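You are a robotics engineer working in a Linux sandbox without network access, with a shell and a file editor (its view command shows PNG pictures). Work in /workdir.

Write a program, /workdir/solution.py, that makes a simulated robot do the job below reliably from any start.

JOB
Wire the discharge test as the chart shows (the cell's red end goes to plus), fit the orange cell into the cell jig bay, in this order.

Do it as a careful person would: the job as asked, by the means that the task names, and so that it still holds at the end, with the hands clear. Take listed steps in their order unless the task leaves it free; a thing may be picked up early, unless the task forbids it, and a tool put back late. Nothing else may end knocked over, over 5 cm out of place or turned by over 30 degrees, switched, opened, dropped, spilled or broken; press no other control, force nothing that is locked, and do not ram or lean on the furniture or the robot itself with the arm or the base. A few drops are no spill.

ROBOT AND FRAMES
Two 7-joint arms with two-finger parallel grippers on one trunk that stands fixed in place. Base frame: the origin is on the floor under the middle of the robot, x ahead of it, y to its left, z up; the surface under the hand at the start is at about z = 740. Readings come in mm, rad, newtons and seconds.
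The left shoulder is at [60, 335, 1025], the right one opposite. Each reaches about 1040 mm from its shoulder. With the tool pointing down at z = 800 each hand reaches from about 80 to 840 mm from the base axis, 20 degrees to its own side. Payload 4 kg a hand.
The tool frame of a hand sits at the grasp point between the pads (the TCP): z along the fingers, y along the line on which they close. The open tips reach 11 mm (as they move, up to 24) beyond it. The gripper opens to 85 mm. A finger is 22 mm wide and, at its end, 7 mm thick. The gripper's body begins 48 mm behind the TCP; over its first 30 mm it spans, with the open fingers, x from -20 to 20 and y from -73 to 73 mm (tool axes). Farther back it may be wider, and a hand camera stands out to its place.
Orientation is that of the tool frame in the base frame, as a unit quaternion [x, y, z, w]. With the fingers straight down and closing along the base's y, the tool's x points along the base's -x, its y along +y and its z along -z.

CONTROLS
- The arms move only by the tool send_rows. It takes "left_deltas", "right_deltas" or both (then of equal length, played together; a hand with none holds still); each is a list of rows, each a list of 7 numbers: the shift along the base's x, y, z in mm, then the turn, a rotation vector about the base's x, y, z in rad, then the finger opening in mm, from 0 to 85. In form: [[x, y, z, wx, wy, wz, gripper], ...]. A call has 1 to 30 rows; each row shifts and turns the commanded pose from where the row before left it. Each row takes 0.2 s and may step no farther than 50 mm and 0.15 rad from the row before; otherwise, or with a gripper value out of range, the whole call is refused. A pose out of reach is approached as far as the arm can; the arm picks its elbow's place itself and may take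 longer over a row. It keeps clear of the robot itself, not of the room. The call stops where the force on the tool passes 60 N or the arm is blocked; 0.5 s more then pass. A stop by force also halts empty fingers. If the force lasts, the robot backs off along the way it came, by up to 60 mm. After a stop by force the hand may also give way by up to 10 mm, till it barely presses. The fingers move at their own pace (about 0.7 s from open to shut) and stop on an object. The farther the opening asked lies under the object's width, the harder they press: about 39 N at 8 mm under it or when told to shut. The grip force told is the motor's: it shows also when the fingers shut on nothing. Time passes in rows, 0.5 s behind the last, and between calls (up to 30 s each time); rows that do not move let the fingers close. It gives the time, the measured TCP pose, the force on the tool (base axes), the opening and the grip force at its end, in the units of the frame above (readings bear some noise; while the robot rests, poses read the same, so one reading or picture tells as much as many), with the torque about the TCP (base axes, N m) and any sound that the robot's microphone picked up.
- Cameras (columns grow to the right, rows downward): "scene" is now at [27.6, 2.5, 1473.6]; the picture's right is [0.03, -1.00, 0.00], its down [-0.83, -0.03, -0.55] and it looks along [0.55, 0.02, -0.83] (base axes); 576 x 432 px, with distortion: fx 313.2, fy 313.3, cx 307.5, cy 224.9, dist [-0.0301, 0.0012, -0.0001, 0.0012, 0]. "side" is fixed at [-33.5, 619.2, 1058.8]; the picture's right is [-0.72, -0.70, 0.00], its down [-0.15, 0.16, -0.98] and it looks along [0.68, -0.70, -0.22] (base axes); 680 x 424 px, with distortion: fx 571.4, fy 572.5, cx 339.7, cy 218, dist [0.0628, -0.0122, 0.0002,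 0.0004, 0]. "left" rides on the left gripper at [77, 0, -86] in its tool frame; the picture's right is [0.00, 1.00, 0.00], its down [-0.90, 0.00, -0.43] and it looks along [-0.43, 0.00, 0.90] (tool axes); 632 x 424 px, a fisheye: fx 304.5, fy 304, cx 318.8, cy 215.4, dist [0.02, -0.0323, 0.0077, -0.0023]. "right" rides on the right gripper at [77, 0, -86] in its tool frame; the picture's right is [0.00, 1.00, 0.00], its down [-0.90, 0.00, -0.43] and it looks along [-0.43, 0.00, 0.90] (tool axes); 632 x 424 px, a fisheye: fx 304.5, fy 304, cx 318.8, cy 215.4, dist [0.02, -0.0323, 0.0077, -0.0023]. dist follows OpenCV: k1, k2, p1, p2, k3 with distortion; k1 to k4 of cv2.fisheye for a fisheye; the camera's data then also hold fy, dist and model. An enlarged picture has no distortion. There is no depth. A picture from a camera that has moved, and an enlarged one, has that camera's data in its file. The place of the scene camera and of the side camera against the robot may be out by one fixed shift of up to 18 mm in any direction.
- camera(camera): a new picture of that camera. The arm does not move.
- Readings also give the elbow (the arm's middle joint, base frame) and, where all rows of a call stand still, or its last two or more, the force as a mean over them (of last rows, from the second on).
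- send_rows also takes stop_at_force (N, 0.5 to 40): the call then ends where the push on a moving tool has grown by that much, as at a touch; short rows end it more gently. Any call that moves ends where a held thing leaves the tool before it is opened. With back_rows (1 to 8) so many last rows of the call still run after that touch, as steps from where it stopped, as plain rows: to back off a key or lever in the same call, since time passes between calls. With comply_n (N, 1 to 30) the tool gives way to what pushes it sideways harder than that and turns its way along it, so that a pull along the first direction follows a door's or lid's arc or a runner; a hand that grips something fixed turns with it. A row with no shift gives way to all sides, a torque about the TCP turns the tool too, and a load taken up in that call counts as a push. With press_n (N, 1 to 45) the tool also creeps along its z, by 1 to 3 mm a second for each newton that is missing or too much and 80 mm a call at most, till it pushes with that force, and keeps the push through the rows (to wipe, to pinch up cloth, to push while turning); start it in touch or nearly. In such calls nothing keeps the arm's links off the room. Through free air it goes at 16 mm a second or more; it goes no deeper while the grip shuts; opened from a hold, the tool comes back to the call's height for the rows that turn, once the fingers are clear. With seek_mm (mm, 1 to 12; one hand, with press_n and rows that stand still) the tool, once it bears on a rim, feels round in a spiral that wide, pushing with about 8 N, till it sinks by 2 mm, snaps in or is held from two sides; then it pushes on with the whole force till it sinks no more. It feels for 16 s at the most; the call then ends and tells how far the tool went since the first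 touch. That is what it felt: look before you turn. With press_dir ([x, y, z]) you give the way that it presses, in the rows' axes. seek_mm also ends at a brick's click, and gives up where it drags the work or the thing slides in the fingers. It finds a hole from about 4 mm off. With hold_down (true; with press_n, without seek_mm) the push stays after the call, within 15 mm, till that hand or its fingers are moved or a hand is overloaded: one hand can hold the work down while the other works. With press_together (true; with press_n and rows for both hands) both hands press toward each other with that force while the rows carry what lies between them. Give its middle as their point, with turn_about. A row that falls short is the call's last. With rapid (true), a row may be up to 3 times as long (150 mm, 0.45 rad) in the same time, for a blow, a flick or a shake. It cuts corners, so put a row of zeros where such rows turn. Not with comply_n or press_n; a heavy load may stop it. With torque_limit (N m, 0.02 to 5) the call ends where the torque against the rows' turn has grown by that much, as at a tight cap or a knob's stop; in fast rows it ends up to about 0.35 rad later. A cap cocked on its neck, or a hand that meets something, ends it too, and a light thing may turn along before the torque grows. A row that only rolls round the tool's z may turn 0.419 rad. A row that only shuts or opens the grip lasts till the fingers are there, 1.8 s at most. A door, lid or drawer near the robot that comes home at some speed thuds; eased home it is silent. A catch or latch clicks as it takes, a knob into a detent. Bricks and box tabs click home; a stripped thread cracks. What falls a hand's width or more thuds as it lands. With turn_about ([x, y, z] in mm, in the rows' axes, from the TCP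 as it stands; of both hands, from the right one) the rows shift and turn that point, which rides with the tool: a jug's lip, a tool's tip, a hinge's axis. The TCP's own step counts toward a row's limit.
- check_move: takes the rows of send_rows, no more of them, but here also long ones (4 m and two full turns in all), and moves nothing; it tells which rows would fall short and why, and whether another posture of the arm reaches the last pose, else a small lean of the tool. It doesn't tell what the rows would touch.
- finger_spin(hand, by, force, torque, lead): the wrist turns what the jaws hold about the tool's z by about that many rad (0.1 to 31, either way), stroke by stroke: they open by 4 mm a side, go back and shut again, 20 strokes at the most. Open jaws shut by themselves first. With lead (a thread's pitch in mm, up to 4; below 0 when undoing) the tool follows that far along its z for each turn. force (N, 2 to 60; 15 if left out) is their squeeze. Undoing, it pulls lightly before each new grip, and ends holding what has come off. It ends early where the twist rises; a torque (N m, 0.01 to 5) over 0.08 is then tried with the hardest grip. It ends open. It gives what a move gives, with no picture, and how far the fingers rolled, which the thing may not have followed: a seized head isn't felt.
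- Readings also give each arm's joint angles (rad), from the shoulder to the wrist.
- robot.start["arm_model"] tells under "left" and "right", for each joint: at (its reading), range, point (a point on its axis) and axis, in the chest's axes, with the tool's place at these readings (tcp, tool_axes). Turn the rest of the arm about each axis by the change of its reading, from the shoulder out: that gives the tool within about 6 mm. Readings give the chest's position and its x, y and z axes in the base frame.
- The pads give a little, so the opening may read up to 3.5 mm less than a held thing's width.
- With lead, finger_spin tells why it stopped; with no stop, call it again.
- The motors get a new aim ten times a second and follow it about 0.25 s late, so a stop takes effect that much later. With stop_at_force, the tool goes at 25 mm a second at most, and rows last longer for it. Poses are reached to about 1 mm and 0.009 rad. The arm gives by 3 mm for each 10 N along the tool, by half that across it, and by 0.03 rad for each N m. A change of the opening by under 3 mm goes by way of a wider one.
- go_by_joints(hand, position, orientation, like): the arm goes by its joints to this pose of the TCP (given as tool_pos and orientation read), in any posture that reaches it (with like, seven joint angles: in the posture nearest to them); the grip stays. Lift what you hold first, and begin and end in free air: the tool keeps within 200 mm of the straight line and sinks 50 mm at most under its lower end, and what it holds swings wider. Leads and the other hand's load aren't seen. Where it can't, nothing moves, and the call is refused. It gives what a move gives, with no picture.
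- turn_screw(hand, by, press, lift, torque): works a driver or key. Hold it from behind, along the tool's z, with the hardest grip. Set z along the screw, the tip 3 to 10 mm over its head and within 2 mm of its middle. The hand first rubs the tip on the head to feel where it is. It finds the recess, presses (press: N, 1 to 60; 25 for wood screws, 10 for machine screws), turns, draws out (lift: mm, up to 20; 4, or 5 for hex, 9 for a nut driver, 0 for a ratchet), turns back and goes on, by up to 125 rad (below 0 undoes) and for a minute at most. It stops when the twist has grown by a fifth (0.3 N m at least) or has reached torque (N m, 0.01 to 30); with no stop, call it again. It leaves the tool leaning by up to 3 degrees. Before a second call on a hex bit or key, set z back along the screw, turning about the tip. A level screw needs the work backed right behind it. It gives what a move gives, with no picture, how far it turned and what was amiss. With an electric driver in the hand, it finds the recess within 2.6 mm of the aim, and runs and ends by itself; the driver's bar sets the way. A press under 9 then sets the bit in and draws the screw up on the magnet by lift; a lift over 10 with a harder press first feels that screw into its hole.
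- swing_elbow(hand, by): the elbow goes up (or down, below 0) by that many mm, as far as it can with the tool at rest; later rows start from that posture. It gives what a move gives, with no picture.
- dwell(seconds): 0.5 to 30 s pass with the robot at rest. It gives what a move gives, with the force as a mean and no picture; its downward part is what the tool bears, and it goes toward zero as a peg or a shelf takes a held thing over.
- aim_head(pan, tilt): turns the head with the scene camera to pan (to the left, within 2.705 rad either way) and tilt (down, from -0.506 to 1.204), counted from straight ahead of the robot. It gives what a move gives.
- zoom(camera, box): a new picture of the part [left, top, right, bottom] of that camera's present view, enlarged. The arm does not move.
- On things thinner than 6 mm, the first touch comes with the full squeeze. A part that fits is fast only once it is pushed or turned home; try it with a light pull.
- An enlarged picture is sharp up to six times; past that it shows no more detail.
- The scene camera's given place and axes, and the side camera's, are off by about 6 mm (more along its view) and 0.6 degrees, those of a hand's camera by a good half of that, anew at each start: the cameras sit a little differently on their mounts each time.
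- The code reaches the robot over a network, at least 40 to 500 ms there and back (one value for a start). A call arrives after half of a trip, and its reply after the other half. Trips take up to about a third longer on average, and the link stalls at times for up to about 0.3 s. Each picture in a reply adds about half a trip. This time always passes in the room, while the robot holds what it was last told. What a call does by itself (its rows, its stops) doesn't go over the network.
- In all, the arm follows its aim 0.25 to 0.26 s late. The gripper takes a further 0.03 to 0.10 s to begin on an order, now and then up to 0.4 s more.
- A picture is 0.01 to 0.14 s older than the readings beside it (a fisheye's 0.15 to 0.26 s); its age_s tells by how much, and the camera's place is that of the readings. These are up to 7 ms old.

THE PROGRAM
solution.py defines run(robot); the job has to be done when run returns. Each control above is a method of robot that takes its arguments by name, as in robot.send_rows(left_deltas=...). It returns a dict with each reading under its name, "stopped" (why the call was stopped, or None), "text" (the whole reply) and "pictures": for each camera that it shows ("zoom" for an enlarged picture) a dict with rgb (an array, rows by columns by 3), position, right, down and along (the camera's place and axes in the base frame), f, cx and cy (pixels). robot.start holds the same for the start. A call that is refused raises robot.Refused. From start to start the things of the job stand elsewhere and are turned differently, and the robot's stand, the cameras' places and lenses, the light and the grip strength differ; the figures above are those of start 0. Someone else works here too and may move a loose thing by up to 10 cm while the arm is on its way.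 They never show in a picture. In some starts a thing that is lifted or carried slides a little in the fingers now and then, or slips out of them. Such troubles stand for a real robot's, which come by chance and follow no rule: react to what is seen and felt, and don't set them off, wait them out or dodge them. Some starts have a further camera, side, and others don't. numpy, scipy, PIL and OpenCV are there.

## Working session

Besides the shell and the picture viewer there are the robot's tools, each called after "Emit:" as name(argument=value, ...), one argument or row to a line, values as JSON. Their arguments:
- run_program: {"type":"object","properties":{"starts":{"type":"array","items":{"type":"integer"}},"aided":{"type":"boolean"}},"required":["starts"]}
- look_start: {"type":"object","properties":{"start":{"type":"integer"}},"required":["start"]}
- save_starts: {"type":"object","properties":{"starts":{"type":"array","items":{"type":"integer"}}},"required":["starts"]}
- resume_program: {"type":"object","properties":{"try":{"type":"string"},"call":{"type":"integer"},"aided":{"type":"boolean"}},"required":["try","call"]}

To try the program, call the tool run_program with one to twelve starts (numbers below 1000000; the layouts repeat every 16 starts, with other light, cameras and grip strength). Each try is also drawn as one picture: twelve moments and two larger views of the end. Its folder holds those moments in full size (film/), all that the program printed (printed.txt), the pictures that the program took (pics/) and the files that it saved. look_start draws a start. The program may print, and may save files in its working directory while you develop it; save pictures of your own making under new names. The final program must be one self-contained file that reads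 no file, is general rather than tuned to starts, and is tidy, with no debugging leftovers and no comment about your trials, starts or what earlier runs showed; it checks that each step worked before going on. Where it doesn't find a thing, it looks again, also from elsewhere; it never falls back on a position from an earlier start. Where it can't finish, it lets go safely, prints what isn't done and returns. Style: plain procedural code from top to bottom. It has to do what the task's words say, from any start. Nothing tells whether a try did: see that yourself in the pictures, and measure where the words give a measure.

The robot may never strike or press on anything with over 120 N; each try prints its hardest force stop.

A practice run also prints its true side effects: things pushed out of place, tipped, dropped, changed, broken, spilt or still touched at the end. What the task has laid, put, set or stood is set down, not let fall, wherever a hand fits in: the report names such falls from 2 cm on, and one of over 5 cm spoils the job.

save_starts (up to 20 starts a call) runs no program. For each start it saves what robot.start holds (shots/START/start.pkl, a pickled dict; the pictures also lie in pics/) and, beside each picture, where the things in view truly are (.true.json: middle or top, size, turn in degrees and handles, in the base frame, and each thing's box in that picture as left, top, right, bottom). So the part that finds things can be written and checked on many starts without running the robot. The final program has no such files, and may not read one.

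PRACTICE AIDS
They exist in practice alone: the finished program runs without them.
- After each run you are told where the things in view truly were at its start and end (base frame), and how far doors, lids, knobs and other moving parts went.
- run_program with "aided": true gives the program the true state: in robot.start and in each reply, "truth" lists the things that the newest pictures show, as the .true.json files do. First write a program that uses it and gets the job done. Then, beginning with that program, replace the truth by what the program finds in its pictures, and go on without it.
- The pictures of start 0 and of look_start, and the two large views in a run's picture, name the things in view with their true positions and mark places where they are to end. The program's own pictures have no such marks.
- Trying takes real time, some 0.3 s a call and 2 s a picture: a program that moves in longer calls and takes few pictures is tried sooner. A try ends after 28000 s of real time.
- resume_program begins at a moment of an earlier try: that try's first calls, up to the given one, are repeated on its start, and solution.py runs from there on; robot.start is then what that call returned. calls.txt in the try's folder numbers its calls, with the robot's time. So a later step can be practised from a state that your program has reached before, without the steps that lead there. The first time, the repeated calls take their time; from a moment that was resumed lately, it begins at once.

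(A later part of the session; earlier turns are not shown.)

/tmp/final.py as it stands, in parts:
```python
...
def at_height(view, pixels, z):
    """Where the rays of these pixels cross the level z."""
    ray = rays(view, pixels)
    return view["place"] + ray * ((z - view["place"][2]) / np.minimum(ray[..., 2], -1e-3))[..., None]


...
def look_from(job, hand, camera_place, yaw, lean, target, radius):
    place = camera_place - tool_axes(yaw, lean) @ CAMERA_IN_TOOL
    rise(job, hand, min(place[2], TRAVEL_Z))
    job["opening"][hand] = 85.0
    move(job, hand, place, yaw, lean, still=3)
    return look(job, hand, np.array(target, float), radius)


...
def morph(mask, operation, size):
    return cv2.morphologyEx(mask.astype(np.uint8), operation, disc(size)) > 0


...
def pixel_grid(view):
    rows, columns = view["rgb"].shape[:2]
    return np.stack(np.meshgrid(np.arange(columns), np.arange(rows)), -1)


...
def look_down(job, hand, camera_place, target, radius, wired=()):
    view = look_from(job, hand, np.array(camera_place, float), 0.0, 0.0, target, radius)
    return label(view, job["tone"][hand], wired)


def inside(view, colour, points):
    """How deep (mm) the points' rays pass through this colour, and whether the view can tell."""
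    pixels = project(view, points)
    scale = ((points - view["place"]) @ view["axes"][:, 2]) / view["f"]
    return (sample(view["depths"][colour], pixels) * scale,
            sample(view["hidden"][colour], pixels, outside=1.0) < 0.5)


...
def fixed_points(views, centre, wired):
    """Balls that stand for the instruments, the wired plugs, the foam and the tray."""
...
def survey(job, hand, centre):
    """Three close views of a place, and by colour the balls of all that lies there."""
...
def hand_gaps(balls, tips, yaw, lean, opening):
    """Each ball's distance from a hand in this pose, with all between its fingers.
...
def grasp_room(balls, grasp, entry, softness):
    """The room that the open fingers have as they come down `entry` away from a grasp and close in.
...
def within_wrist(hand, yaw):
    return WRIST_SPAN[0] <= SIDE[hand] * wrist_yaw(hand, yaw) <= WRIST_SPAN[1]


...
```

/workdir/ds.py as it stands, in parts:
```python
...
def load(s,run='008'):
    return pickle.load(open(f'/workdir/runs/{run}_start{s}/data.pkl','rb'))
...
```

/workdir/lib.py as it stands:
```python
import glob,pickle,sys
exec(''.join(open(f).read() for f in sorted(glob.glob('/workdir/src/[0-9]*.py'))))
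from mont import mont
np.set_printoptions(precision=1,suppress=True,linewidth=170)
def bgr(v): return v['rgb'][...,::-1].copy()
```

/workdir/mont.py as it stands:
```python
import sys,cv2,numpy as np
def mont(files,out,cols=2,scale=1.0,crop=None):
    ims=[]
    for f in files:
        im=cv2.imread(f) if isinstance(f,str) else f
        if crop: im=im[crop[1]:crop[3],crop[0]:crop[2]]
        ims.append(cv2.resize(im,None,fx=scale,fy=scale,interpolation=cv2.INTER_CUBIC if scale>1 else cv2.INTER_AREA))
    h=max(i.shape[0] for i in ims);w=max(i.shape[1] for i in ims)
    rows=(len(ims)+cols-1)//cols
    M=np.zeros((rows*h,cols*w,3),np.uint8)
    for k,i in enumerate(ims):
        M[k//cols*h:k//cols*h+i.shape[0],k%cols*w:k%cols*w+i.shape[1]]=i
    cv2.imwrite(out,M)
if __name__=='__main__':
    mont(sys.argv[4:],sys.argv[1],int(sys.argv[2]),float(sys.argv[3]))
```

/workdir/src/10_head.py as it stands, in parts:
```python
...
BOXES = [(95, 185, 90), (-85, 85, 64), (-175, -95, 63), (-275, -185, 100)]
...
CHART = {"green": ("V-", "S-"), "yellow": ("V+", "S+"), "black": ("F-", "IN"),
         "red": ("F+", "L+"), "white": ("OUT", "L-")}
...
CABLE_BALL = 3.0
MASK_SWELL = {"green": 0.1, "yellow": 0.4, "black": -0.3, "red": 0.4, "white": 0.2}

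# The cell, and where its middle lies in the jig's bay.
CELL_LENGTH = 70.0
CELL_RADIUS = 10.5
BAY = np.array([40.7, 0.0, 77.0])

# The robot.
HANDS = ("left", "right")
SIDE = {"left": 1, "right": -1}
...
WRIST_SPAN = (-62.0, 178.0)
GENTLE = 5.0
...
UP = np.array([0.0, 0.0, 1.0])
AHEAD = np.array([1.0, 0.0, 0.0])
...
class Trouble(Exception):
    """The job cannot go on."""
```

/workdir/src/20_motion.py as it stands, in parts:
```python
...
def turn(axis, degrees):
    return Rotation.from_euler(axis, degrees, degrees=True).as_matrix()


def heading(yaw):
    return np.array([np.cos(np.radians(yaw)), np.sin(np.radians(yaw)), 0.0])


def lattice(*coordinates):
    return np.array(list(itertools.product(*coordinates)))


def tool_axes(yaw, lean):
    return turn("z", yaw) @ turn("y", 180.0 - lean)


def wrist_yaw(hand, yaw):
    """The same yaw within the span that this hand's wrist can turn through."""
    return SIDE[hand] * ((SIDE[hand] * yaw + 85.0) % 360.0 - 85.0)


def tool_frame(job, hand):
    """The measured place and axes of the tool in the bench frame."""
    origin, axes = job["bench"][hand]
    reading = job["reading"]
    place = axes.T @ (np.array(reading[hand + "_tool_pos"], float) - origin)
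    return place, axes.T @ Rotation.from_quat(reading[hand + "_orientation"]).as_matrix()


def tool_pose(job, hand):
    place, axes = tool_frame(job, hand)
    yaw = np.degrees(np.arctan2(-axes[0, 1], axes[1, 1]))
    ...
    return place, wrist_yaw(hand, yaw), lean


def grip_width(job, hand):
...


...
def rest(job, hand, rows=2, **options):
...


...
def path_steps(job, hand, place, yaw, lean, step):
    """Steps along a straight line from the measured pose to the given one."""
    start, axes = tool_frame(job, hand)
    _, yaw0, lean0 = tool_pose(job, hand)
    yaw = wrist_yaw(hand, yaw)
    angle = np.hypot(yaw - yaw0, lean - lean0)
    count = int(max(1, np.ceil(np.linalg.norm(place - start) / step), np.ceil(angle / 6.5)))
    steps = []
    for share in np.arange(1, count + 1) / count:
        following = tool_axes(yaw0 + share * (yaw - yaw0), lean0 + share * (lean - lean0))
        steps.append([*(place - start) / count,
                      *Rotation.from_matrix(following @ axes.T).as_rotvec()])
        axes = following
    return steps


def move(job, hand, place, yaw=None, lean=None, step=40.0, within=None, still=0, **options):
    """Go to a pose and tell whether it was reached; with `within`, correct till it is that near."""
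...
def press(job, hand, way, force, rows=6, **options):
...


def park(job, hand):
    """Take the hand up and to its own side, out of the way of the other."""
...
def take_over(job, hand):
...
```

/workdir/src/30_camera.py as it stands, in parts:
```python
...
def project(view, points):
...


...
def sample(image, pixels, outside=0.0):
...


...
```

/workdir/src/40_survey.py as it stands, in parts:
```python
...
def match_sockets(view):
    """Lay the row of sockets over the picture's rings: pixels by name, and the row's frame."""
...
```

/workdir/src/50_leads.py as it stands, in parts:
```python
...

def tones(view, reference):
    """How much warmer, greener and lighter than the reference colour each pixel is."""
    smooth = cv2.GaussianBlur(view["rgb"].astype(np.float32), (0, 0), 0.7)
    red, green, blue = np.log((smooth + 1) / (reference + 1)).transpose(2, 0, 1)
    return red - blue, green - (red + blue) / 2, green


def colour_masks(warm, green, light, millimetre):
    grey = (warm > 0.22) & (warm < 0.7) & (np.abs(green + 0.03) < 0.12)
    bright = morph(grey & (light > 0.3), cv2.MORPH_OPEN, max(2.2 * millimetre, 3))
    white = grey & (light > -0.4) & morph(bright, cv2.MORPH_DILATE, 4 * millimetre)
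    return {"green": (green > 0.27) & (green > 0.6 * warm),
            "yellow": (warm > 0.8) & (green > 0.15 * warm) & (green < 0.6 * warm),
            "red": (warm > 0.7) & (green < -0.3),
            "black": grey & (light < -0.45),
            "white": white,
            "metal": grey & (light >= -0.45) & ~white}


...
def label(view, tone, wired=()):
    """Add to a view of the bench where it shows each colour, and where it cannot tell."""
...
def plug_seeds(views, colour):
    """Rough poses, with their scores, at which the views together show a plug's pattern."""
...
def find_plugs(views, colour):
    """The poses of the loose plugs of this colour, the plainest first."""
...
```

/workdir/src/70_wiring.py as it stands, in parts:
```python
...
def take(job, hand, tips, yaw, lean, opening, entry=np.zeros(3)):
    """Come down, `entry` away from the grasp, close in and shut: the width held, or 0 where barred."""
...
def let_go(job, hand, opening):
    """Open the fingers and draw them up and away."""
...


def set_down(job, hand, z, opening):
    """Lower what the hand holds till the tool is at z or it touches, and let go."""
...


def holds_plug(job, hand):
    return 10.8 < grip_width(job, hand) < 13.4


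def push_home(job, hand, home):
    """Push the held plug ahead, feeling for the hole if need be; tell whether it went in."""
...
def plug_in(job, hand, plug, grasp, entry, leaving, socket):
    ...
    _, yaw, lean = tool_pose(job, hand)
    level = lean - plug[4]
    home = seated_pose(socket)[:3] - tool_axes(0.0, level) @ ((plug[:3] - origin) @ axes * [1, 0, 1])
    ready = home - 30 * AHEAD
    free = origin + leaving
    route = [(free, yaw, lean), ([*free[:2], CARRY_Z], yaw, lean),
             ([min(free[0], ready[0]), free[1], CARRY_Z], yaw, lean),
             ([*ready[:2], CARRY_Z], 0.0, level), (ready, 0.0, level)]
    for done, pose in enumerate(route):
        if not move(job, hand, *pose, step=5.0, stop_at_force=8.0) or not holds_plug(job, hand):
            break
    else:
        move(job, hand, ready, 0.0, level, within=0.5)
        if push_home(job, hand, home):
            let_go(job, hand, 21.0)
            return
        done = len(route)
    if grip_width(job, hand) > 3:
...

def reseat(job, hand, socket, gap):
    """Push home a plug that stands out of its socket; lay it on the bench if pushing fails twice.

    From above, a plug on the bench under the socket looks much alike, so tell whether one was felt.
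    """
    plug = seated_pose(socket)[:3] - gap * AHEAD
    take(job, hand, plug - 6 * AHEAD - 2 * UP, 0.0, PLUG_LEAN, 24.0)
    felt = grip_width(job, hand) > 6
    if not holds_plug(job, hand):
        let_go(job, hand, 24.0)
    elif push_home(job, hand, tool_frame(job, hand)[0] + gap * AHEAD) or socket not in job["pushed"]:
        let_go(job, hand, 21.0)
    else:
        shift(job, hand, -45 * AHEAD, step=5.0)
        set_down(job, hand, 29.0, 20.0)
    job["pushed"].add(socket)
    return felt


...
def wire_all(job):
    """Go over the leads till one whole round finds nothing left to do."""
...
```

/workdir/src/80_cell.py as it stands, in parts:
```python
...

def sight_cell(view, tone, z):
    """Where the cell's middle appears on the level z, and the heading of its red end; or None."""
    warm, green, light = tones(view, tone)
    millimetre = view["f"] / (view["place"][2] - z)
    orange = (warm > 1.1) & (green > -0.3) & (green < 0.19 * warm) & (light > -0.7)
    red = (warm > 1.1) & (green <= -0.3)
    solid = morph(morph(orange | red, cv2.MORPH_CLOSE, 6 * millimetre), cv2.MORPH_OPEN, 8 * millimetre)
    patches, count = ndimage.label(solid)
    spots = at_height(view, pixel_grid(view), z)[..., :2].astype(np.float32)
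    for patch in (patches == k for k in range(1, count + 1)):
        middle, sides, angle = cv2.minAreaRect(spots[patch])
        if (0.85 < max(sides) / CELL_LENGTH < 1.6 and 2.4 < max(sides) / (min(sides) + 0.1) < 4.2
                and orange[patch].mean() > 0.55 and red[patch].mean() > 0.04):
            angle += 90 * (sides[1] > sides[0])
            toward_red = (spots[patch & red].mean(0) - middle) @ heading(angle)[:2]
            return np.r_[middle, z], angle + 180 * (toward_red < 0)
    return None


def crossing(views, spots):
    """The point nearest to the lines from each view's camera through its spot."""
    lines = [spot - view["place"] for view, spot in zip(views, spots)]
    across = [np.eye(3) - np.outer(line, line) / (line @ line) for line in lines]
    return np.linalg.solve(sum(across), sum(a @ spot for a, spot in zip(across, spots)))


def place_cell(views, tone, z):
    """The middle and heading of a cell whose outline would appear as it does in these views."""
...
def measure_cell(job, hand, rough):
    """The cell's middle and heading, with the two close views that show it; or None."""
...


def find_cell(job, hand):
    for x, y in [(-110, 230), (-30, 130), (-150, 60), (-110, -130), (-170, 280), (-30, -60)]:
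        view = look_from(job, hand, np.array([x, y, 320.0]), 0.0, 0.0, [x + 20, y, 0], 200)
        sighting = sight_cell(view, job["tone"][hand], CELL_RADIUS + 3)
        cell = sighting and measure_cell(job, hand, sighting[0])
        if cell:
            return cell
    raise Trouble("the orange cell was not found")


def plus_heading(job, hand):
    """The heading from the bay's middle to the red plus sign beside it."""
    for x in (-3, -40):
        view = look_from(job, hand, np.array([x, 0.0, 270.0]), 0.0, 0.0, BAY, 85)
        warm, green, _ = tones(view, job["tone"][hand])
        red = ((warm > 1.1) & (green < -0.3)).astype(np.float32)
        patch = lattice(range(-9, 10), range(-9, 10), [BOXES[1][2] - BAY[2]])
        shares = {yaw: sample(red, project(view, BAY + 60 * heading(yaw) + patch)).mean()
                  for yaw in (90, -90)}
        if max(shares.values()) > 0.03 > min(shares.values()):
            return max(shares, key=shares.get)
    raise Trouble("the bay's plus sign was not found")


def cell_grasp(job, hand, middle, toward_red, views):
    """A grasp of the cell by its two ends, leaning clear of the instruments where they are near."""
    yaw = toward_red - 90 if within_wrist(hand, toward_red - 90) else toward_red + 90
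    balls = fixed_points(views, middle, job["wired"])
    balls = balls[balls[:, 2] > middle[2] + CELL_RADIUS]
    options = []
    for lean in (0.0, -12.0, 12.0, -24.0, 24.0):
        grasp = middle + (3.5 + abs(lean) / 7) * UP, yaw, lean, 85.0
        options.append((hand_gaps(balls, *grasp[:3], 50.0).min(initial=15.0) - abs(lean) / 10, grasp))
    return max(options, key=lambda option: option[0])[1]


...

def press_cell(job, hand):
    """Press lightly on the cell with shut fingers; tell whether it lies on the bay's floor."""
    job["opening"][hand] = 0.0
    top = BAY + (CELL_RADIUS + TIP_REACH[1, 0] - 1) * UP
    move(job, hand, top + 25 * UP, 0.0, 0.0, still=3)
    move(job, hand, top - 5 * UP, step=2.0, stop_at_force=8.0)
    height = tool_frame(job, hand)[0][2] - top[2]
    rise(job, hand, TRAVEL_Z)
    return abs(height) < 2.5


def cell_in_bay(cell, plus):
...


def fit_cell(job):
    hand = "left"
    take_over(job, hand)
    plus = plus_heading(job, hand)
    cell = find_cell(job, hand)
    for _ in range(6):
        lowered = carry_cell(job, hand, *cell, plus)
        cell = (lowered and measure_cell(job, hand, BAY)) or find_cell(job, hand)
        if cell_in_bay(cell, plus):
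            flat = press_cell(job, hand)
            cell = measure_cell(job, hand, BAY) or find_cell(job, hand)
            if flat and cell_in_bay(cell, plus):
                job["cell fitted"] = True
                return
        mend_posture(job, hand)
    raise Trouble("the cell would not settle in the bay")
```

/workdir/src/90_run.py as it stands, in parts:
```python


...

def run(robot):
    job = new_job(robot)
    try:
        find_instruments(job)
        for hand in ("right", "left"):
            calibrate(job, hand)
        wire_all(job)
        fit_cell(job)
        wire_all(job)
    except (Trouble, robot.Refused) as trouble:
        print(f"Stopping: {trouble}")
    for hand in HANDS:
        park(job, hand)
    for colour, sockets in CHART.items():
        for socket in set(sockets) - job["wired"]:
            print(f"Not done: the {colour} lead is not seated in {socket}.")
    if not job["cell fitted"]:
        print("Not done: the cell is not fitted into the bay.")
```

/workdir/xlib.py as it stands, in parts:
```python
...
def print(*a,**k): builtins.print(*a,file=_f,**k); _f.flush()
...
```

View /workdir/v/m.png

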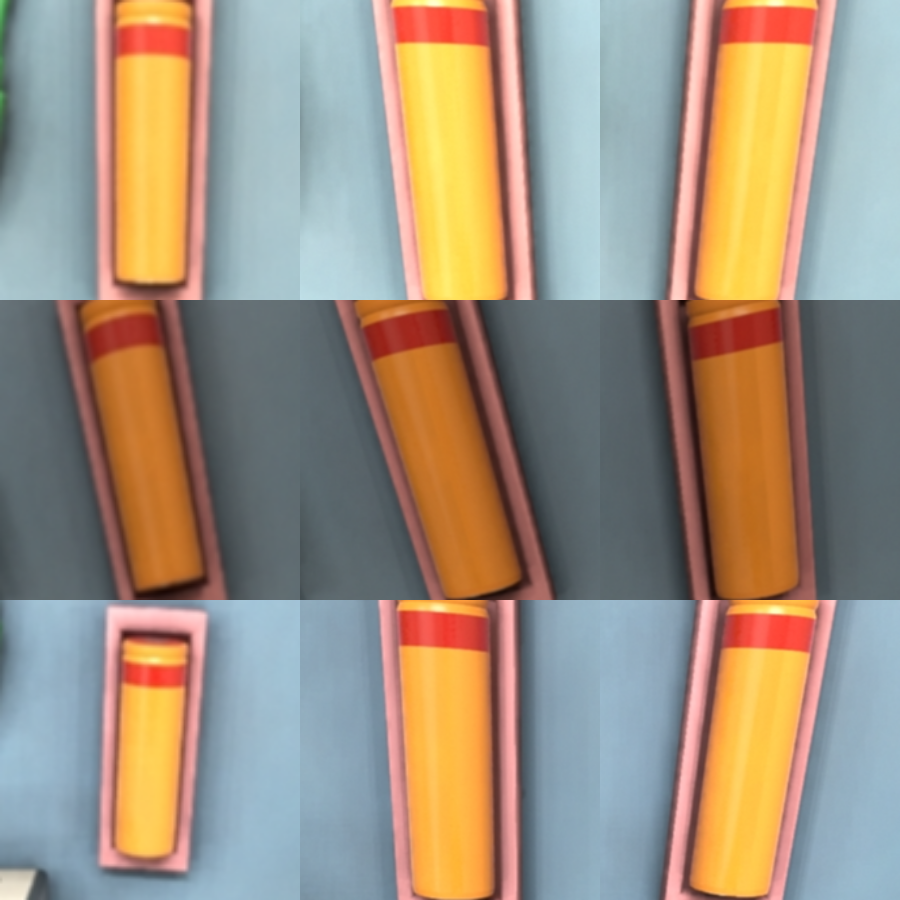

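```bash
cd /workdir; cp -r src /tmp/src_027; python3 - <<'E'
import re
p='src/50_leads.py'; s=open(p).read()
old=s[s.index('def tones('):s.index('def colour_masks')]
new='''def tones(view, reference):
    """How much warmer, greener and lighter than the reference colour each pixel is.

    Pixels that are burnt out in every channel get the tones of a white thing.
    """
    smooth = cv2.GaussianBlur(view["rgb"].astype(np.float32), (0, 0), 0.7)
    red, green, blue = np.log((smooth + 1) / (reference + 1)).transpose(2, 0, 1)
    burnt = (smooth > BURNT).all(-1)
    measured = red - blue, green - (red + blue) / 2, green
    return [np.where(burnt, white, tone) for white, tone in zip(WHITE_TONES, measured)]


'''
s=s.replace(old,new); open(p,'w').write(s)
p='src/10_head.py'; s=open(p).read()
s=s.replace('''MASK_SWELL = {"green": 0.1, "yellow": 0.4, "black": -0.3, "red": 0.4, "white": 0.2}
''','''
# Pictures: how far each colour's mask spreads, where red, green and blue burn out, and white's tones.
MASK_SWELL = {"green": 0.1, "yellow": 0.4, "black": -0.3, "red": 0.4, "white": 0.2}
BURNT = (240, 240, 200)
WHITE_TONES = (0.4, 0.0, 0.6)
''')
open(p,'w').write(s)
p='src/80_cell.py'; s=open(p).read()
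s=s.replace('''    orange = (warm > 1.1) & (green > -0.3) & (green < 0.19 * warm) & (light > -0.7)
''','''    orange = (warm > 1.1) & (green > -0.3) & (green < 0.19 * warm) & (light > -0.7)
    orange |= (view["rgb"][..., 0] > BURNT[0]) & (warm > 0.8) & (green > 0) & (green < 0.42)
''')
open(p,'w').write(s)
E
cat > w3.py <<'E'
from lib import *
import sys
target=float(sys.argv[1]); only=sys.argv[2:]
files=sorted(glob.glob('runs/033_start*/data.pkl'))
for f in files:
    V,tone=pickle.load(open(f,'rb')); s=f.split('start')[1].split('/')[0]
    if only and s not in only: continue
    gain={h:target/tone[h][1] if target else 1 for h in tone}
    if target and min(gain.values())<0.9 and target>150: gain={h:max(g,1) for h,g in gain.items()}
    tone={h:tone[h]*gain[h] for h in tone}
    groups={}
    for tag,h,v in V:
        v['rgb']=np.clip(v['rgb']*gain[h],0,255).astype(np.uint8)
        key=tag if isinstance(tag,str) else tag[:3] if tag[0]=='survey' else tag[:2] if tag[0]=='ends' else tag[0]
        groups.setdefault(key,[tag,h,[]])[2].append(v)
    line=[]
    for key,(tag,h,vs) in groups.items():
        if key[0]=='ends':
            v=label(dict(vs[0]),tone[h]); line.append('%s:%s'%(tag[1][0],'/'.join('%.2f'%x[0] for x in plug_seeds([v],tag[1]))))
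        if key[0]=='survey':
            vs=[label(dict(v),tone[h]) for v in vs]; c=tag[1]
            P=[p for p in find_plugs(vs,c) if np.linalg.norm(p[:3]-tag[3])<12]
            if P:
                p=P[0]; e=(p[:3]-tag[3])@turn('z',tag[4]); ok=abs(e[:2]).max()<2.2 and 3.8<p[2]<7.5 and abs(p[3]-tag[4])<2.5 and -3<p[4]<4.5
                line.append('ok' if ok else '(%.1f %.1f z%.1f a%.0f p%.0f r%.0f)'%(e[0],e[1],p[2],p[3]-tag[4],p[4],p[5]))
            else: line.append('(MISSED)')
        if key=='cal': line.append('rings '+''.join('%x'%len(match_sockets(v)[0]) for v in [v for t,hh,v in V if t in('cal','find')]))
        if key=='findcell': r=sight_cell(vs[0],tone[h],13.5); line.append('find '+str(bool(r)))
        if key=='cell': r=place_cell(vs,tone[h],13.5); line.append('cell '+str(r and (r[0]-tag[1],round(float(r[1]-tag[2]-90)%360,1))))
        if key=='plus':
            warm,green,_=tones(vs[0],tone[h]); red=((warm>1.1)&(green<-0.3)).astype(np.float32)
            patch=lattice(range(-9,10),range(-9,10),[BOXES[1][2]-BAY[2]])
            line.append('plus '+str([round(float(sample(red,project(vs[0],BAY+60*heading(y)+patch)).mean()),2) for y in(90,-90)]))
    print(s,' '.join(line),flush=True)
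E
(python3 w3.py 0 > /tmp/g0.txt; python3 w3.py 85 > /tmp/g85.txt) & python3 w3.py 215 > /tmp/g215.txt; python3 w3.py 185 > /tmp/g185.txt; wait; for g in 0 85 185 215; do echo G$g; cat /tmp/g$g.txt; done
```

```text
G0
1010 rings a67665696866569 g:0.76/0.69 ok ok y:0.78/0.78 ok ok b:0.77/0.73 ok ok r:0.78/0.76 ok ok w:0.78/0.78 ok ok plus [0.1, 0.0] find True cell (array([-1.2,  0.5, -0.9]), 180.3)
1015 rings a57565686856568 g:0.77/0.76 ok ok y:0.78/0.75 ok ok b:0.71/0.71 ok ok r:0.78/0.74 ok ok w:0.78/0.75 ok ok plus [0.09, 0.0] find True cell (array([-0.4,  0.5,  0. ]), 179.9)
2005 rings a67565666856568 g:0.79/0.77 ok ok y:0.76/0.73 ok ok b:0.72/0.71 ok ok r:0.78/0.74 ok ok w:0.79/0.76 ok ok plus [0.09, 0.0] find True cell (array([-1. , -0.6, -1.1]), 180.3)
2017 rings a57565696866569 g:0.79/0.76 ok ok y:0.78/0.75 ok ok b:0.76/0.74 ok ok r:0.75/0.72 ok ok w:0.79/0.79 ok ok plus [0.1, 0.0] find True cell (array([-0.3, -0.9, -0.7]), 179.5)
2019 rings a67564686866567 g:0.76/0.75 ok ok y:0.78/0.77 ok ok b:0.69/0.68/0.66 ok ok r:0.79/0.75 ok ok w:0.78/0.76 ok ok plus [0.1, 0.0] find True cell (array([ 0.3,  0.4, -1. ]), 179.6)
4005 rings a68564696866568 g:0.79/0.76 ok ok y:0.76/0.73 ok ok b:0.76/0.72 ok ok r:0.79/0.75 ok ok w:0.79/0.77 ok ok plus [0.1, 0.0] find True cell (array([-0.6, -1.9, -1.1]), 180.2)
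4008 rings a68665696856569 g:0.79/0.77 ok ok y:0.79/0.78 ok ok b:0.75/0.72 ok ok r:0.79/0.78 ok ok w:0.79/0.76 ok ok plus [0.09, 0.0] find True cell (array([-0.5, -0.2,  0.3]), 180.5)
4017 rings a68265696946568 g:0.79/0.77 ok ok y:0.78/0.74 ok ok b:0.72/0.71 ok ok r:0.76/0.75 ok ok w:0.79/0.79 ok ok plus [0.08, 0.0] find True cell (array([ 0.8, -1.1, -0.7]), 179.5)
G85
1010 rings a67665696866569 g:0.76/0.69 ok ok y:0.78/0.78 ok ok b:0.77/0.73 ok ok r:0.78/0.76 ok ok w:0.78/0.78 ok ok plus [0.1, 0.0] find True cell (array([-1.2,  0.5, -0.9]), 180.5)
1015 rings a57565686856568 g:0.77/0.76 ok ok y:0.78/0.75 ok ok b:0.72/0.71 ok ok r:0.78/0.74 ok ok w:0.78/0.75 ok ok plus [0.09, 0.0] find True cell None
2005 rings a67565666856565 g:0.79/0.77 ok ok y:0.76/0.73 ok ok b:0.72/0.71 ok ok r:0.78/0.74 ok ok w:0.79/0.76 ok ok plus [0.09, 0.0] find True cell (array([-1. , -0.5, -1.1]), 180.2)
2017 rings a57565696866569 g:0.79/0.77 ok ok y:0.78/0.75 ok ok b:0.76/0.74 ok ok r:0.75/0.72 ok ok w:0.79/0.79 ok ok plus [0.1, 0.0] find True cell (array([-0.2, -0.9, -0.7]), 179.4)
2019 rings a67564686866568 g:0.76/0.75 ok ok y:0.78/0.78 ok ok b:0.69/0.68 ok ok r:0.79/0.75 ok ok w:0.78/0.76 ok ok plus [0.1, 0.0] find True cell (array([ 0.3,  0.4, -1. ]), 179.7)
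4005 rings a68564696866568 g:0.79/0.76 ok ok y:0.76/0.73 ok ok b:0.76/0.72 ok ok r:0.79/0.75 ok ok w:0.79/0.77 ok ok plus [0.1, 0.0] find True cell (array([-0.5, -1.9, -1.1]), 180.3)
4008 rings a68665696856569 g:0.79/0.77 ok ok y:0.79/0.78 ok ok b:0.75/0.72 ok ok r:0.79/0.78 ok ok w:0.79/0.76 ok ok plus [0.09, 0.0] find False cell (array([-0.7, -0.2,  0.1]), 180.4)
4017 rings a68265696946567 g:0.79/0.77 ok ok y:0.78/0.74 ok ok b:0.72/0.71 ok ok r:0.76/0.75 ok ok w:0.79/0.79 ok ok plus [0.08, 0.0] find True cell (array([ 0.8, -1.1, -0.7]), 179.5)
G185
1010 rings a67665696866569 g:0.76/0.69 ok ok y:0.78/0.78/0.63 ok ok b:0.77/0.73 ok ok r:0.78/0.76 ok ok w:0.78/0.77 ok ok plus [0.1, 0.0] find True cell (array([-1.2,  0.4, -0.8]), 180.6)
1015 rings a57565686856568 g:0.77/0.76 ok ok y:0.78/0.75 ok ok b:0.71/0.71 ok ok r:0.78/0.74 ok ok w:0.78/0.75 ok ok plus [0.09, 0.0] find True cell (array([-0.4,  0.5,  0. ]), 179.9)
2005 rings a67565666856568 g:0.79/0.77 ok ok y:0.76/0.73 ok ok b:0.74/0.71 ok ok r:0.78/0.74 ok ok w:0.79/0.76 ok ok plus [0.09, 0.0] find True cell (array([-1.1, -0.6, -1.1]), 180.2)
2017 rings a57565696866569 g:0.79/0.76 ok ok y:0.78/0.75 ok ok b:0.76/0.74 ok ok r:0.75/0.72 ok ok w:0.78/0.78 ok ok plus [0.1, 0.0] find True cell (array([-0.2, -0.9, -0.7]), 179.3)
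2019 rings a67564686866566 g:0.76/0.75 ok ok y:0.78/0.78 ok ok b:0.69/0.68/0.66 ok ok r:0.79/0.75 ok ok w:0.78/0.76 ok ok plus [0.1, 0.0] find True cell (array([ 0.3,  0.4, -1. ]), 179.7)
4005 rings a68564696866568 g:0.79/0.76 ok ok y:0.76/0.75 ok ok b:0.76/0.73 ok ok r:0.79/0.75 ok ok w:0.79/0.77 ok ok plus [0.1, 0.0] find True cell (array([-0.6, -1.9, -1.1]), 180.3)
4008 rings a68665696856569 g:0.79/0.77 ok ok y:0.79/0.78 ok ok b:0.75/0.72 ok ok r:0.79/0.78 ok ok w:0.79/0.76 ok ok plus [0.09, 0.0] find True cell (array([-0.5, -0.1,  0.2]), 180.5)
4017 rings a68265696946567 g:0.79/0.77 ok ok y:0.78/0.74 ok ok b:0.72/0.71 ok ok r:0.76/0.75 ok ok w:0.79/0.79 ok ok plus [0.08, 0.0] find True cell (array([ 0.8, -1.1, -0.7]), 179.5)
G215
1010 rings a67665696866569 g:0.76/0.69 ok ok y:0.78/0.78 ok ok b:0.77/0.73 ok ok r:0.78/0.76 ok ok w:0.78/0.78 ok ok plus [0.1, 0.0] find False cell None
1015 rings a57565686856568 g:0.77/0.76 ok ok y:0.78/0.75 ok ok b:0.72/0.71 ok ok r:0.78/0.74 ok ok w:0.78/0.74 ok ok plus [0.09, 0.0] find True cell (array([-0.4,  0.5,  0. ]), 179.9)
2005 rings a67565656856568 g:0.79/0.77 ok ok y:0.76/0.71/0.61 ok ok b:0.73/0.71 ok ok r:0.78/0.74 ok ok w:0.79/0.76 ok ok plus [0.09, 0.0] find True cell (array([-1. , -0.6, -1.1]), 180.3)
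2017 rings a57565696866569 g:0.79/0.76 ok ok y:0.78/0.75/0.67 ok ok b:0.76/0.74 ok ok r:0.75/0.72 ok ok w:0.78/0.76/0.60 ok ok plus [0.1, 0.0] find True cell (array([-0.3, -0.9, -0.7]), 179.5)
2019 rings a67564686866567 g:0.76/0.75 ok ok y:0.78/0.78 ok ok b:0.69/0.68/0.66 ok ok r:0.79/0.74 ok ok w:0.78/0.76 ok ok plus [0.09, 0.0] find True cell (array([ 0.1,  0.5, -1. ]), 179.7)
4005 rings a68564686866568 g:0.79/0.76 ok ok y:0.76/0.75 ok ok b:0.76/0.72 ok ok r:0.79/0.75 ok ok w:0.79/0.76 ok ok plus [0.09, 0.0] find True cell None
4008 rings a68665686856569 g:0.79/0.77 ok ok y:0.79/0.78 ok ok b:0.75/0.72 ok ok r:0.79/0.78 ok ok w:0.79/0.76 ok ok plus [0.09, 0.0] find True cell (array([-0.5, -0.1,  0.4]), 180.5)
4017 rings a68265696946567 g:0.79/0.77 ok ok y:0.78/0.74 ok ok b:0.72/0.71 ok ok r:0.76/0.75 ok ok w:0.79/0.79 ok ok plus [0.08, 0.0] find True cell (array([ 0.8, -1.1, -0.7]), 179.5)
```

```bash
cd /workdir; cat > w5.py <<'E'
from lib import *
ims=[]
for s,target in(('1010',215),('4005',215),('1015',215),('4005',105)):
    V,tone=pickle.load(open(f'runs/033_start{s}/data.pkl','rb')); g=target/tone['left'][1]
    tag=[t for t,h,v in V if t[0]=='cell'][0]; p=tag[1]
    for t,h,v in V:
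        if t[0]=='cell':
            v['rgb']=np.clip(v['rgb']*g,0,255).astype(np.uint8)
            warm,green,light=tones(v,tone[h]*g)
            orange = (warm > 1.1) & (green > -0.3) & (green < 0.19 * warm) & (light > -0.7)
            o2= (v["rgb"][..., 0] > BURNT[0]) & (warm > 0.8) & (green > 0) & (green < 0.42)
            red = (warm > 1.1) & (green <= -0.3)
            m=bgr(v); m[o2]=(255,0,0); m[orange]=(0,255,0); m[red]=(255,0,255)
            c=project(v,p).astype(int); r=int(60*v['f']/300)
            for im in(bgr(v),m): ims.append(cv2.resize(cv2.getRectSubPix(im,(r,2*r),tuple(map(float,c))),(170,340)))
            a=heading(tag[2]+270); px=project(v,p-a*10+UP*10+np.outer(np.arange(-9,10,3),heading(tag[2])))
            print(s,np.round([sample(x,px) for x in(warm,green,light)],2).astype(float).round(2).tolist())
mont(ims,'v/m.png',8)
E
python3 w5.py
```

```text
1010 [[1.38, 1.26, 1.49, 1.23, 1.03, 1.29, 0.64], [0.39, 0.46, 0.59, 0.5, 0.44, 0.5, -0.19], [-0.07, 0.06, 0.08, 0.11, 0.15, 0.08, -0.28]]
1010 [[0.86, 1.3, 1.27, 1.38, 0.96, 1.36, 1.38], [-0.24, 0.42, 0.49, 0.51, 0.38, 0.49, 0.42], [-0.58, 0.01, 0.09, 0.05, 0.14, 0.04, -0.04]]
4005 [[1.53, 1.32, 1.35, 1.42, 1.11, 1.26, 1.03], [0.31, 0.4, 0.47, 0.49, 0.39, 0.4, 0.12], [-0.16, 0.04, 0.09, 0.08, 0.13, 0.07, -0.09]]
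4005 [[0.62, 1.21, 1.29, 1.48, 1.56, 1.31, 1.45], [-0.23, 0.29, 0.44, 0.47, 0.51, 0.4, 0.38], [-0.24, -0.02, 0.09, 0.03, 0.03, 0.05, -0.04]]
1015 [[1.41, 1.2, 1.24, 1.1, 1.25, 1.36, 0.59], [0.3, 0.3, 0.33, 0.28, 0.32, 0.29, -0.23], [-0.07, 0.04, 0.05, 0.07, 0.03, -0.06, -0.2]]
1015 [[0.75, 1.29, 1.2, 1.36, 1.11, 1.46, 1.58], [-0.2, 0.3, 0.3, 0.34, 0.25, 0.34, 0.29], [-0.39, -0.02, 0.03, -0.01, 0.03, -0.05, -0.16]]
4005 [[1.76, 1.72, 1.8, 1.85, 1.57, 1.68, 1.24], [0.17, 0.19, 0.23, 0.25, 0.15, 0.18, 0.01], [-0.15, 0.04, 0.09, 0.08, 0.13, 0.07, -0.09]]
4005 [[0.71, 1.55, 1.75, 1.88, 1.96, 1.71, 1.76], [-0.28, 0.11, 0.2, 0.26, 0.29, 0.19, 0.21], [-0.24, -0.02, 0.09, 0.03, 0.03, 0.05, -0.05]]
```

View /workdir/v/m.png

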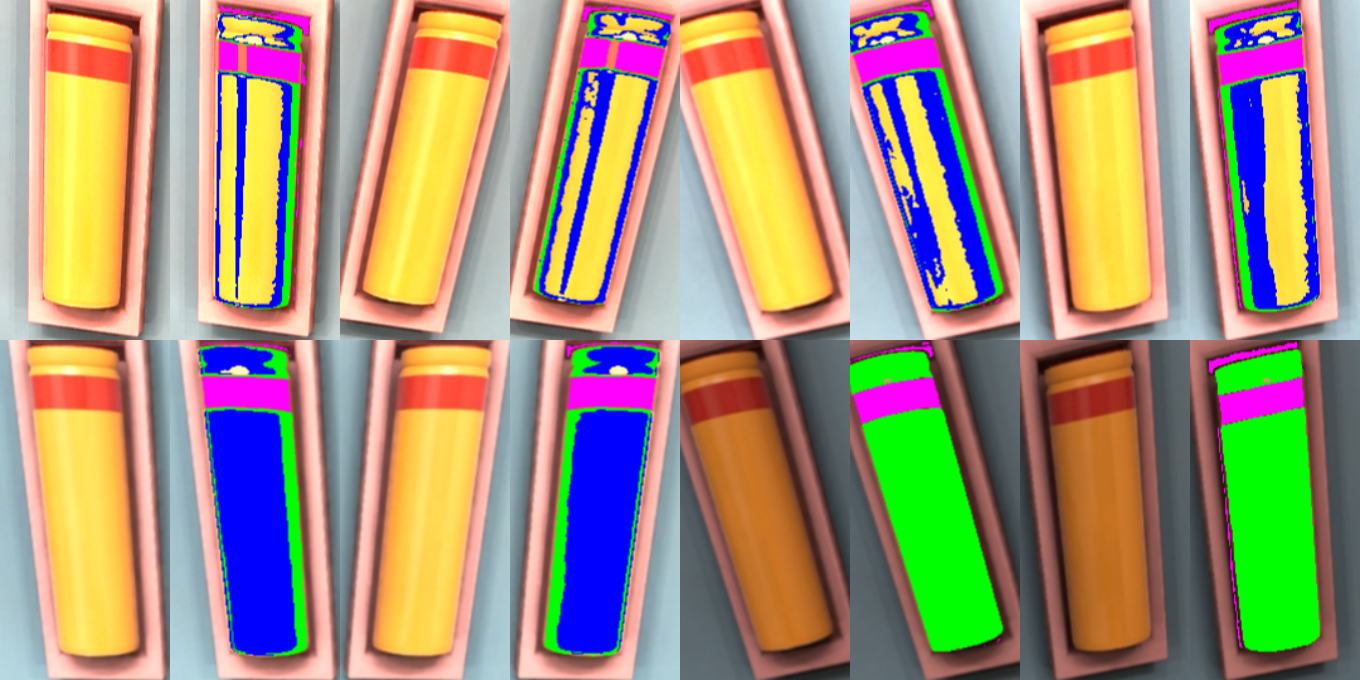

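```bash
cd /workdir; python3 - <<'E'
def edit(p,pairs):
    s=open(p).read()
    for a,b in pairs:
        assert s.count(a)==1,(p,a,s.count(a))
        s=s.replace(a,b)
    open(p,'w').write(s)
def between(p,a,b):
    s=open(p).read(); return s[s.index(a):s.index(b) if b else None]

edit('src/10_head.py',[('''# The cell, and where its middle lies in the jig's bay.
''','''# The cell, where its middle lies in the jig's bay, and a lane beside the voltmeter that no lead reaches.
'''),('''BAY = np.array([40.7, 0.0, 77.0])
''','''BAY = np.array([40.7, 0.0, 77.0])
LANE_Y = 230.0
''')])

edit('src/20_motion.py',[('''    angle = np.hypot(yaw - yaw0, lean - lean0)
''','''    askew = Rotation.from_matrix(axes @ tool_axes(yaw0, lean0).T).as_rotvec()
    angle = np.hypot(yaw - yaw0, lean - lean0) + np.degrees(np.linalg.norm(askew))
'''),('''        following = tool_axes(yaw0 + share * (yaw - yaw0), lean0 + share * (lean - lean0))
''','''        following = (Rotation.from_rotvec((1 - share) * askew).as_matrix()
                     @ tool_axes(yaw0 + share * (yaw - yaw0), lean0 + share * (lean - lean0)))
''')])

p='src/70_wiring.py'
edit(p,[('''def holds_plug(job, hand):
''','''def carry(job, hand, route, holds):
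    """Follow a route's poses till something snags or the load is lost; give the poses that were reached."""
    for done, pose in enumerate(route):
        if not move(job, hand, *pose, step=5.0, stop_at_force=8.0) or not holds(job, hand):
            return route[:done]
    return route


def put_back(job, hand, passed, z, opening):
    """Return through the poses passed and set the load down, if the hand still has it."""
    rest(job, hand)
    if grip_width(job, hand) > 3:
        for pose in reversed(passed):
            move(job, hand, *pose, step=15.0)
        set_down(job, hand, z, opening)
    else:
        let_go(job, hand, opening)


def holds_plug(job, hand):
'''),(between(p,'''    for done, pose in enumerate(route):
        if not move(job, hand, *pose, step=5.0, stop_at_force=8.0) or not holds_plug''','def reseat('),'''    passed = carry(job, hand, route, holds_plug)
    if len(passed) == len(route):
        move(job, hand, ready, 0.0, level, within=0.5)
        if push_home(job, hand, home):
            let_go(job, hand, 21.0)
            return
    put_back(job, hand, passed, origin[2], grasp[3])


''')])

p='src/80_cell.py'
edit(p,[(between(p,'def sight_cell(','def crossing('),'''def cell_colours(view, tone):
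    """Where the view shows the cell's orange, allowing for red that has burnt out, and where it shows red."""
    warm, green, light = tones(view, tone)
    red = (warm > 1.1) & (green <= -0.3)
    lost = (view["rgb"][..., 0] > BURNT[0]) * max(np.log(2.1 * tone[0] / 255), 0.0)
    warm, green = warm + lost, green - lost / 2
    return (warm > 1.1) & (green > -0.3) & (green < 0.19 * warm) & (light > -0.7), red


def rectangles(view, mask, z):
    """Each patch of a mask, with the length, width, middle and heading of its rectangle on the level z."""
    patches, count = ndimage.label(mask)
    spots = at_height(view, pixel_grid(view), z)[..., :2].astype(np.float32)
    for patch in (patches == k for k in range(1, count + 1)):
        middle, sides, angle = cv2.minAreaRect(spots[patch])
        yield patch, max(sides), min(sides), np.r_[middle, z], angle + 90 * (sides[1] > sides[0])


def sight_cell(view, tone, z):
    """Where the whole cell's middle appears on the level z, and the heading of its red end; or None."""
    orange, red = cell_colours(view, tone)
    millimetre = view["f"] / (view["place"][2] - z)
    solid = morph(morph(orange | red, cv2.MORPH_CLOSE, 6 * millimetre), cv2.MORPH_OPEN, 8 * millimetre)
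    for patch, length, width, middle, angle in rectangles(view, solid, z):
        if (0.85 < length / CELL_LENGTH < 1.6 and 2.4 < length / (width + 0.1) < 4.2
                and orange[patch].mean() > 0.55 and red[patch].mean() > 0.04):
            band = at_height(view, pixel_grid(view)[patch & red].mean(0), z)
            return middle, angle + 180 * ((band - middle) @ heading(angle) < 0)
    return None


def glimpse_cell(view, tone):
    """The length, middle and heading of each stretch of the cell that may show between leads."""
    orange = cell_colours(view, tone)[0] & (tones(view, tone)[2] > -0.45)
    millimetre = view["f"] / view["place"][2]
    joined = morph(morph(orange, cv2.MORPH_OPEN, 5 * millimetre), cv2.MORPH_CLOSE, 16 * millimetre)
    return [(length, middle, angle) for _, length, width, middle, angle in rectangles(view, joined, CELL_RADIUS)
            if 30 < length < CELL_LENGTH + 12 and 0.6 < width / (2 * CELL_RADIUS) < 1.25]


'''),
(between(p,'def find_cell(','def plus_heading('),'''def find_cell(job, hand):
    """The cell as measured; where only a part of it shows, that part's middle and heading with no views."""
    glimpses = []
    for x, y in [(-110, 230), (-30, 130), (-150, 60), (-110, -130), (-170, 280), (-30, -60), (-30, 20)]:
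        view = look_from(job, hand, np.array([x, y, 320.0]), 0.0, 0.0, [x + 20, y, 0], 200)
        sighting = sight_cell(view, job["tone"][hand], CELL_RADIUS + 3)
        cell = sighting and measure_cell(job, hand, sighting[0])
        if cell:
            return cell
        glimpses += glimpse_cell(view, job["tone"][hand])
    if not glimpses:
        raise Trouble("the orange cell was not found")
    return *max(glimpses, key=lambda glimpse: glimpse[0])[1:], []


'''),
(between(p,'def cell_grasp(','def press_cell('),'''def end_grasp(job, middle, yaw, views):
    """A grasp of the cell by its two ends, leaning clear of the instruments where they are near."""
    balls = fixed_points(views, middle, job["wired"])
    balls = balls[balls[:, 2] > middle[2] + CELL_RADIUS]
    options = []
    for lean in (0.0, -12.0, 12.0, -24.0, 24.0):
        grasp = middle + (3.5 + abs(lean) / 7) * UP, yaw, lean, 85.0
        options.append((hand_gaps(balls, *grasp[:3], 50.0).min(initial=15.0) - abs(lean) / 10, grasp))
    return max(options, key=lambda option: option[0])[1]


def side_grasp(job, hand, middle, angle, avoid):
    """The roomiest grasp across the cell, best at its near end and not where one has been tried."""
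    _, cloud = survey(job, hand, middle - 12 * AHEAD)
    balls = np.concatenate([balls for shade, balls in cloud.items() if shade != "metal"])
    along, across, up = np.abs((balls[:, :3] - middle) @ turn("z", angle)).T
    balls = balls[(along > 45) | (np.hypot(across, up) > CELL_RADIUS + 3)]
    options = []
    for offset, yaw, lean in itertools.product(range(-21, 22, 7), (angle, angle + 180), (0.0, 15.0, 30.0)):
        grasp = middle + offset * heading(angle) - 5 * UP, yaw, lean, 32.0
        effort = (0.05 * grasp[0][0] + 0.05 * lean + 0.01 * abs(wrist_yaw(hand, yaw))
                  + 20 * sum(np.linalg.norm(grasp[0] - tips) < 10 for tips in avoid))
        if within_wrist(hand, yaw):
            options.append((grasp_room(balls, grasp, np.zeros(3), 0.25) - effort, grasp))
    return max(options, key=lambda option: option[0])[1]


def holds_ends(job, hand):
    return abs(grip_width(job, hand) - CELL_LENGTH) < 3


def holds_sides(job, hand):
    return abs(grip_width(job, hand) - 2 * CELL_RADIUS) < 3


def lane_spot(job, hand):
    """The freest place for the cell in the lane beside the voltmeter."""
    view = look_down(job, hand, [-60, LANE_Y, 320], [-50, LANE_Y, 0], 150)
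    footprint = lattice(range(-40, 41, 5), range(-15, 16, 5), [-CELL_RADIUS])
    return min((np.array([x, LANE_Y, CELL_RADIUS]) for x in range(-130, 21, 10)),
               key=lambda spot: max(inside(view, shade, spot + footprint)[0].max() for shade in ("stock", *CHART)))


def free_cell(job, hand, middle, angle, wanted, tried):
    """Draw the cell out from among the leads and lay it in the lane, turned from angle toward wanted."""
    spot = lane_spot(job, hand)
    grasp = side_grasp(job, hand, middle, angle, tried)
    tried.append(grasp[0])
    take(job, hand, *grasp)
    if not holds_sides(job, hand):
        let_go(job, hand, grasp[3])
        return
    origin, axes = tool_frame(job, hand)
    _, yaw, lean = tool_pose(job, hand)
    final = SIDE[hand] * np.clip(SIDE[hand] * wrist_yaw(hand, yaw + wanted - angle), *WRIST_SPAN)
    end = spot - tool_axes(final, lean) @ ((middle - origin) @ axes)
    x, y, z = origin
    high = max(z + 25, 125.0)
    straight = 0.0 if abs(yaw) < 110 else WRIST_SPAN[1] * SIDE[hand]
    drawn = [([min(x, -80), y, z + 4], straight), ([min(x, -80) - 45, y, z + 45], straight)]
    route = [(origin + 4 * UP, yaw), *(drawn if z < 60 and x < -10 else [])]
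    route += [([*route[-1][0][:2], high], route[-1][1]), ([*end[:2], high], final), (end + 20 * UP, final)]
    passed = carry(job, hand, [(*pose, lean) for pose in route], holds_sides)
    if len(passed) == len(route):
        set_down(job, hand, end[2] - 2, 36.0)
    else:
        put_back(job, hand, passed[2:], z, grasp[3])


def carry_cell(job, hand, middle, yaw, views):
    """Take the cell by its ends and lower it into the bay; tell whether it got there.

    It goes low along the lane and then over the instruments, so that it never hangs over the leads.
    """
    take(job, hand, *end_grasp(job, middle, yaw, views))
    if not holds_ends(job, hand):
        let_go(job, hand, 85.0)
        return False
    origin, axes = tool_frame(job, hand)
    _, yaw, lean = tool_pose(job, hand)
    home = BAY - tool_axes(0.0, 0.0) @ ((middle - origin) @ axes * [1, 0, 1])
    high = max(origin[2] + 12, home[2] + 32)
    low = origin[2] + 35 if origin[2] < 60 else high
    route = [(origin + axes[:, 2] * (low - origin[2]) / axes[2, 2], yaw, lean)]
    if low < high:
        route += [([min(origin[0], -60), LANE_Y, low], 90.0, 0.0)] * (origin[0] < -60)
        route += [([25, LANE_Y, z], turned, 0.0) for z, turned in [(low, 90.0), (high, 90.0), (high, 0.0)]]
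    route.append(([*home[:2], high], 0.0, 0.0))
    passed = carry(job, hand, route, holds_ends)
    if len(passed) < len(route):
        put_back(job, hand, passed, origin[2], 85.0)
        return False
    move(job, hand, home + 16 * UP, 0.0, 0.0, step=4.0, within=0.4, stop_at_force=GENTLE)
    move(job, hand, home - UP, 0.0, 0.0, step=2.0, stop_at_force=GENTLE)
    if holds_ends(job, hand) and tool_frame(job, hand)[0][2] > home[2] + 4:
        press(job, hand, -UP, 8, rows=3, seek_mm=5)
    let_go(job, hand, 80.0)
    return True


'''),
(between(p,'def fit_cell(',None),'''def fit_cell(job):
    """Bring the cell into the bay, by way of the lane where it cannot be taken by its ends as it lies."""
    hand = "left"
    take_over(job, hand)
    plus = plus_heading(job, hand)
    cell = find_cell(job, hand)
    tried, barred = [], False
    for _ in range(10):
        middle, toward_red, views = cell
        in_the_open = middle[1] > LANE_Y - 30 or middle[2] > 50
        lowered = False
        if views and in_the_open and within_wrist(hand, toward_red - plus) and not barred:
            lowered = carry_cell(job, hand, middle, toward_red - plus, views)
        else:
            free_cell(job, hand, middle, toward_red, plus + 90 if views else toward_red, tried)
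            wire_all(job)
        take_over(job, hand)
        cell = (lowered and measure_cell(job, hand, BAY)) or find_cell(job, hand)
        barred = not barred and not lowered and np.linalg.norm(cell[0] - middle) < 3
        if cell_in_bay(cell, plus):
            flat = press_cell(job, hand)
            cell = measure_cell(job, hand, BAY) or find_cell(job, hand)
            if flat and cell_in_bay(cell, plus):
                job["cell fitted"] = True
                return
    raise Trouble("the cell would not settle in the bay")
''')])

edit('src/90_run.py',[('''    for hand in HANDS:
        park(job, hand)
''','''    for hand in HANDS:
        if job["opening"][hand] == 0 and grip_width(job, hand) > 3:
            set_down(job, hand, 25.0, min(grip_width(job, hand) + 10, 85.0))
        park(job, hand)
''')])
E
cat src/[0-9]*.py > /tmp/final.py && python3 chk.py /tmp/final.py | grep -v "unused local"; sed -i 's/if key\[0\]==.survey.:/if key[0]=="survey" and 0:/' w3.py; for g in 0 215; do python3 w3.py $g | sed 's/.*plus/plus/'; done
```

```text
unused globals set()
long lines [(1145, 112), (1250, 115)]
plus [0.1, 0.0] find True cell (array([-1.2,  0.5, -0.9]), 180.3)
plus [0.09, 0.0] find True cell (array([-0.4,  0.5,  0.7]), 179.9)
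plus [0.09, 0.0] find True cell (array([-1. , -0.6, -1.1]), 180.3)
plus [0.1, 0.0] find True cell (array([-0.3, -0.9, -0.7]), 179.5)
plus [0.1, 0.0] find True cell (array([ 0.3,  0.4, -1. ]), 179.6)
plus [0.1, 0.0] find True cell (array([-0.6, -1.9, -1.1]), 180.2)
plus [0.09, 0.0] find True cell (array([-0.5, -0.1,  1.1]), 180.4)
plus [0.08, 0.0] find True cell (array([ 0.8, -1.1, -0.7]), 179.5)
plus [0.1, 0.0] find True cell (array([-1.3,  0.5, -0.6]), 180.3)
plus [0.09, 0.0] find True cell (array([-0.4,  0.5,  0.7]), 179.9)
plus [0.09, 0.0] find True cell (array([-1. , -0.6, -1.1]), 180.3)
plus [0.1, 0.0] find True cell (array([-0.3, -0.9, -0.3]), 179.5)
plus [0.09, 0.0] find True cell (array([ 0.3,  0.4, -1. ]), 179.7)
plus [0.09, 0.0] find True cell (array([-0.5, -1.9, -1.1]), 180.3)
plus [0.09, 0.0] find True cell (array([-0.5, -0.1,  1.2]), 180.5)
plus [0.08, 0.0] find True cell (array([ 0.8, -1.1, -0.4]), 179.5)
```

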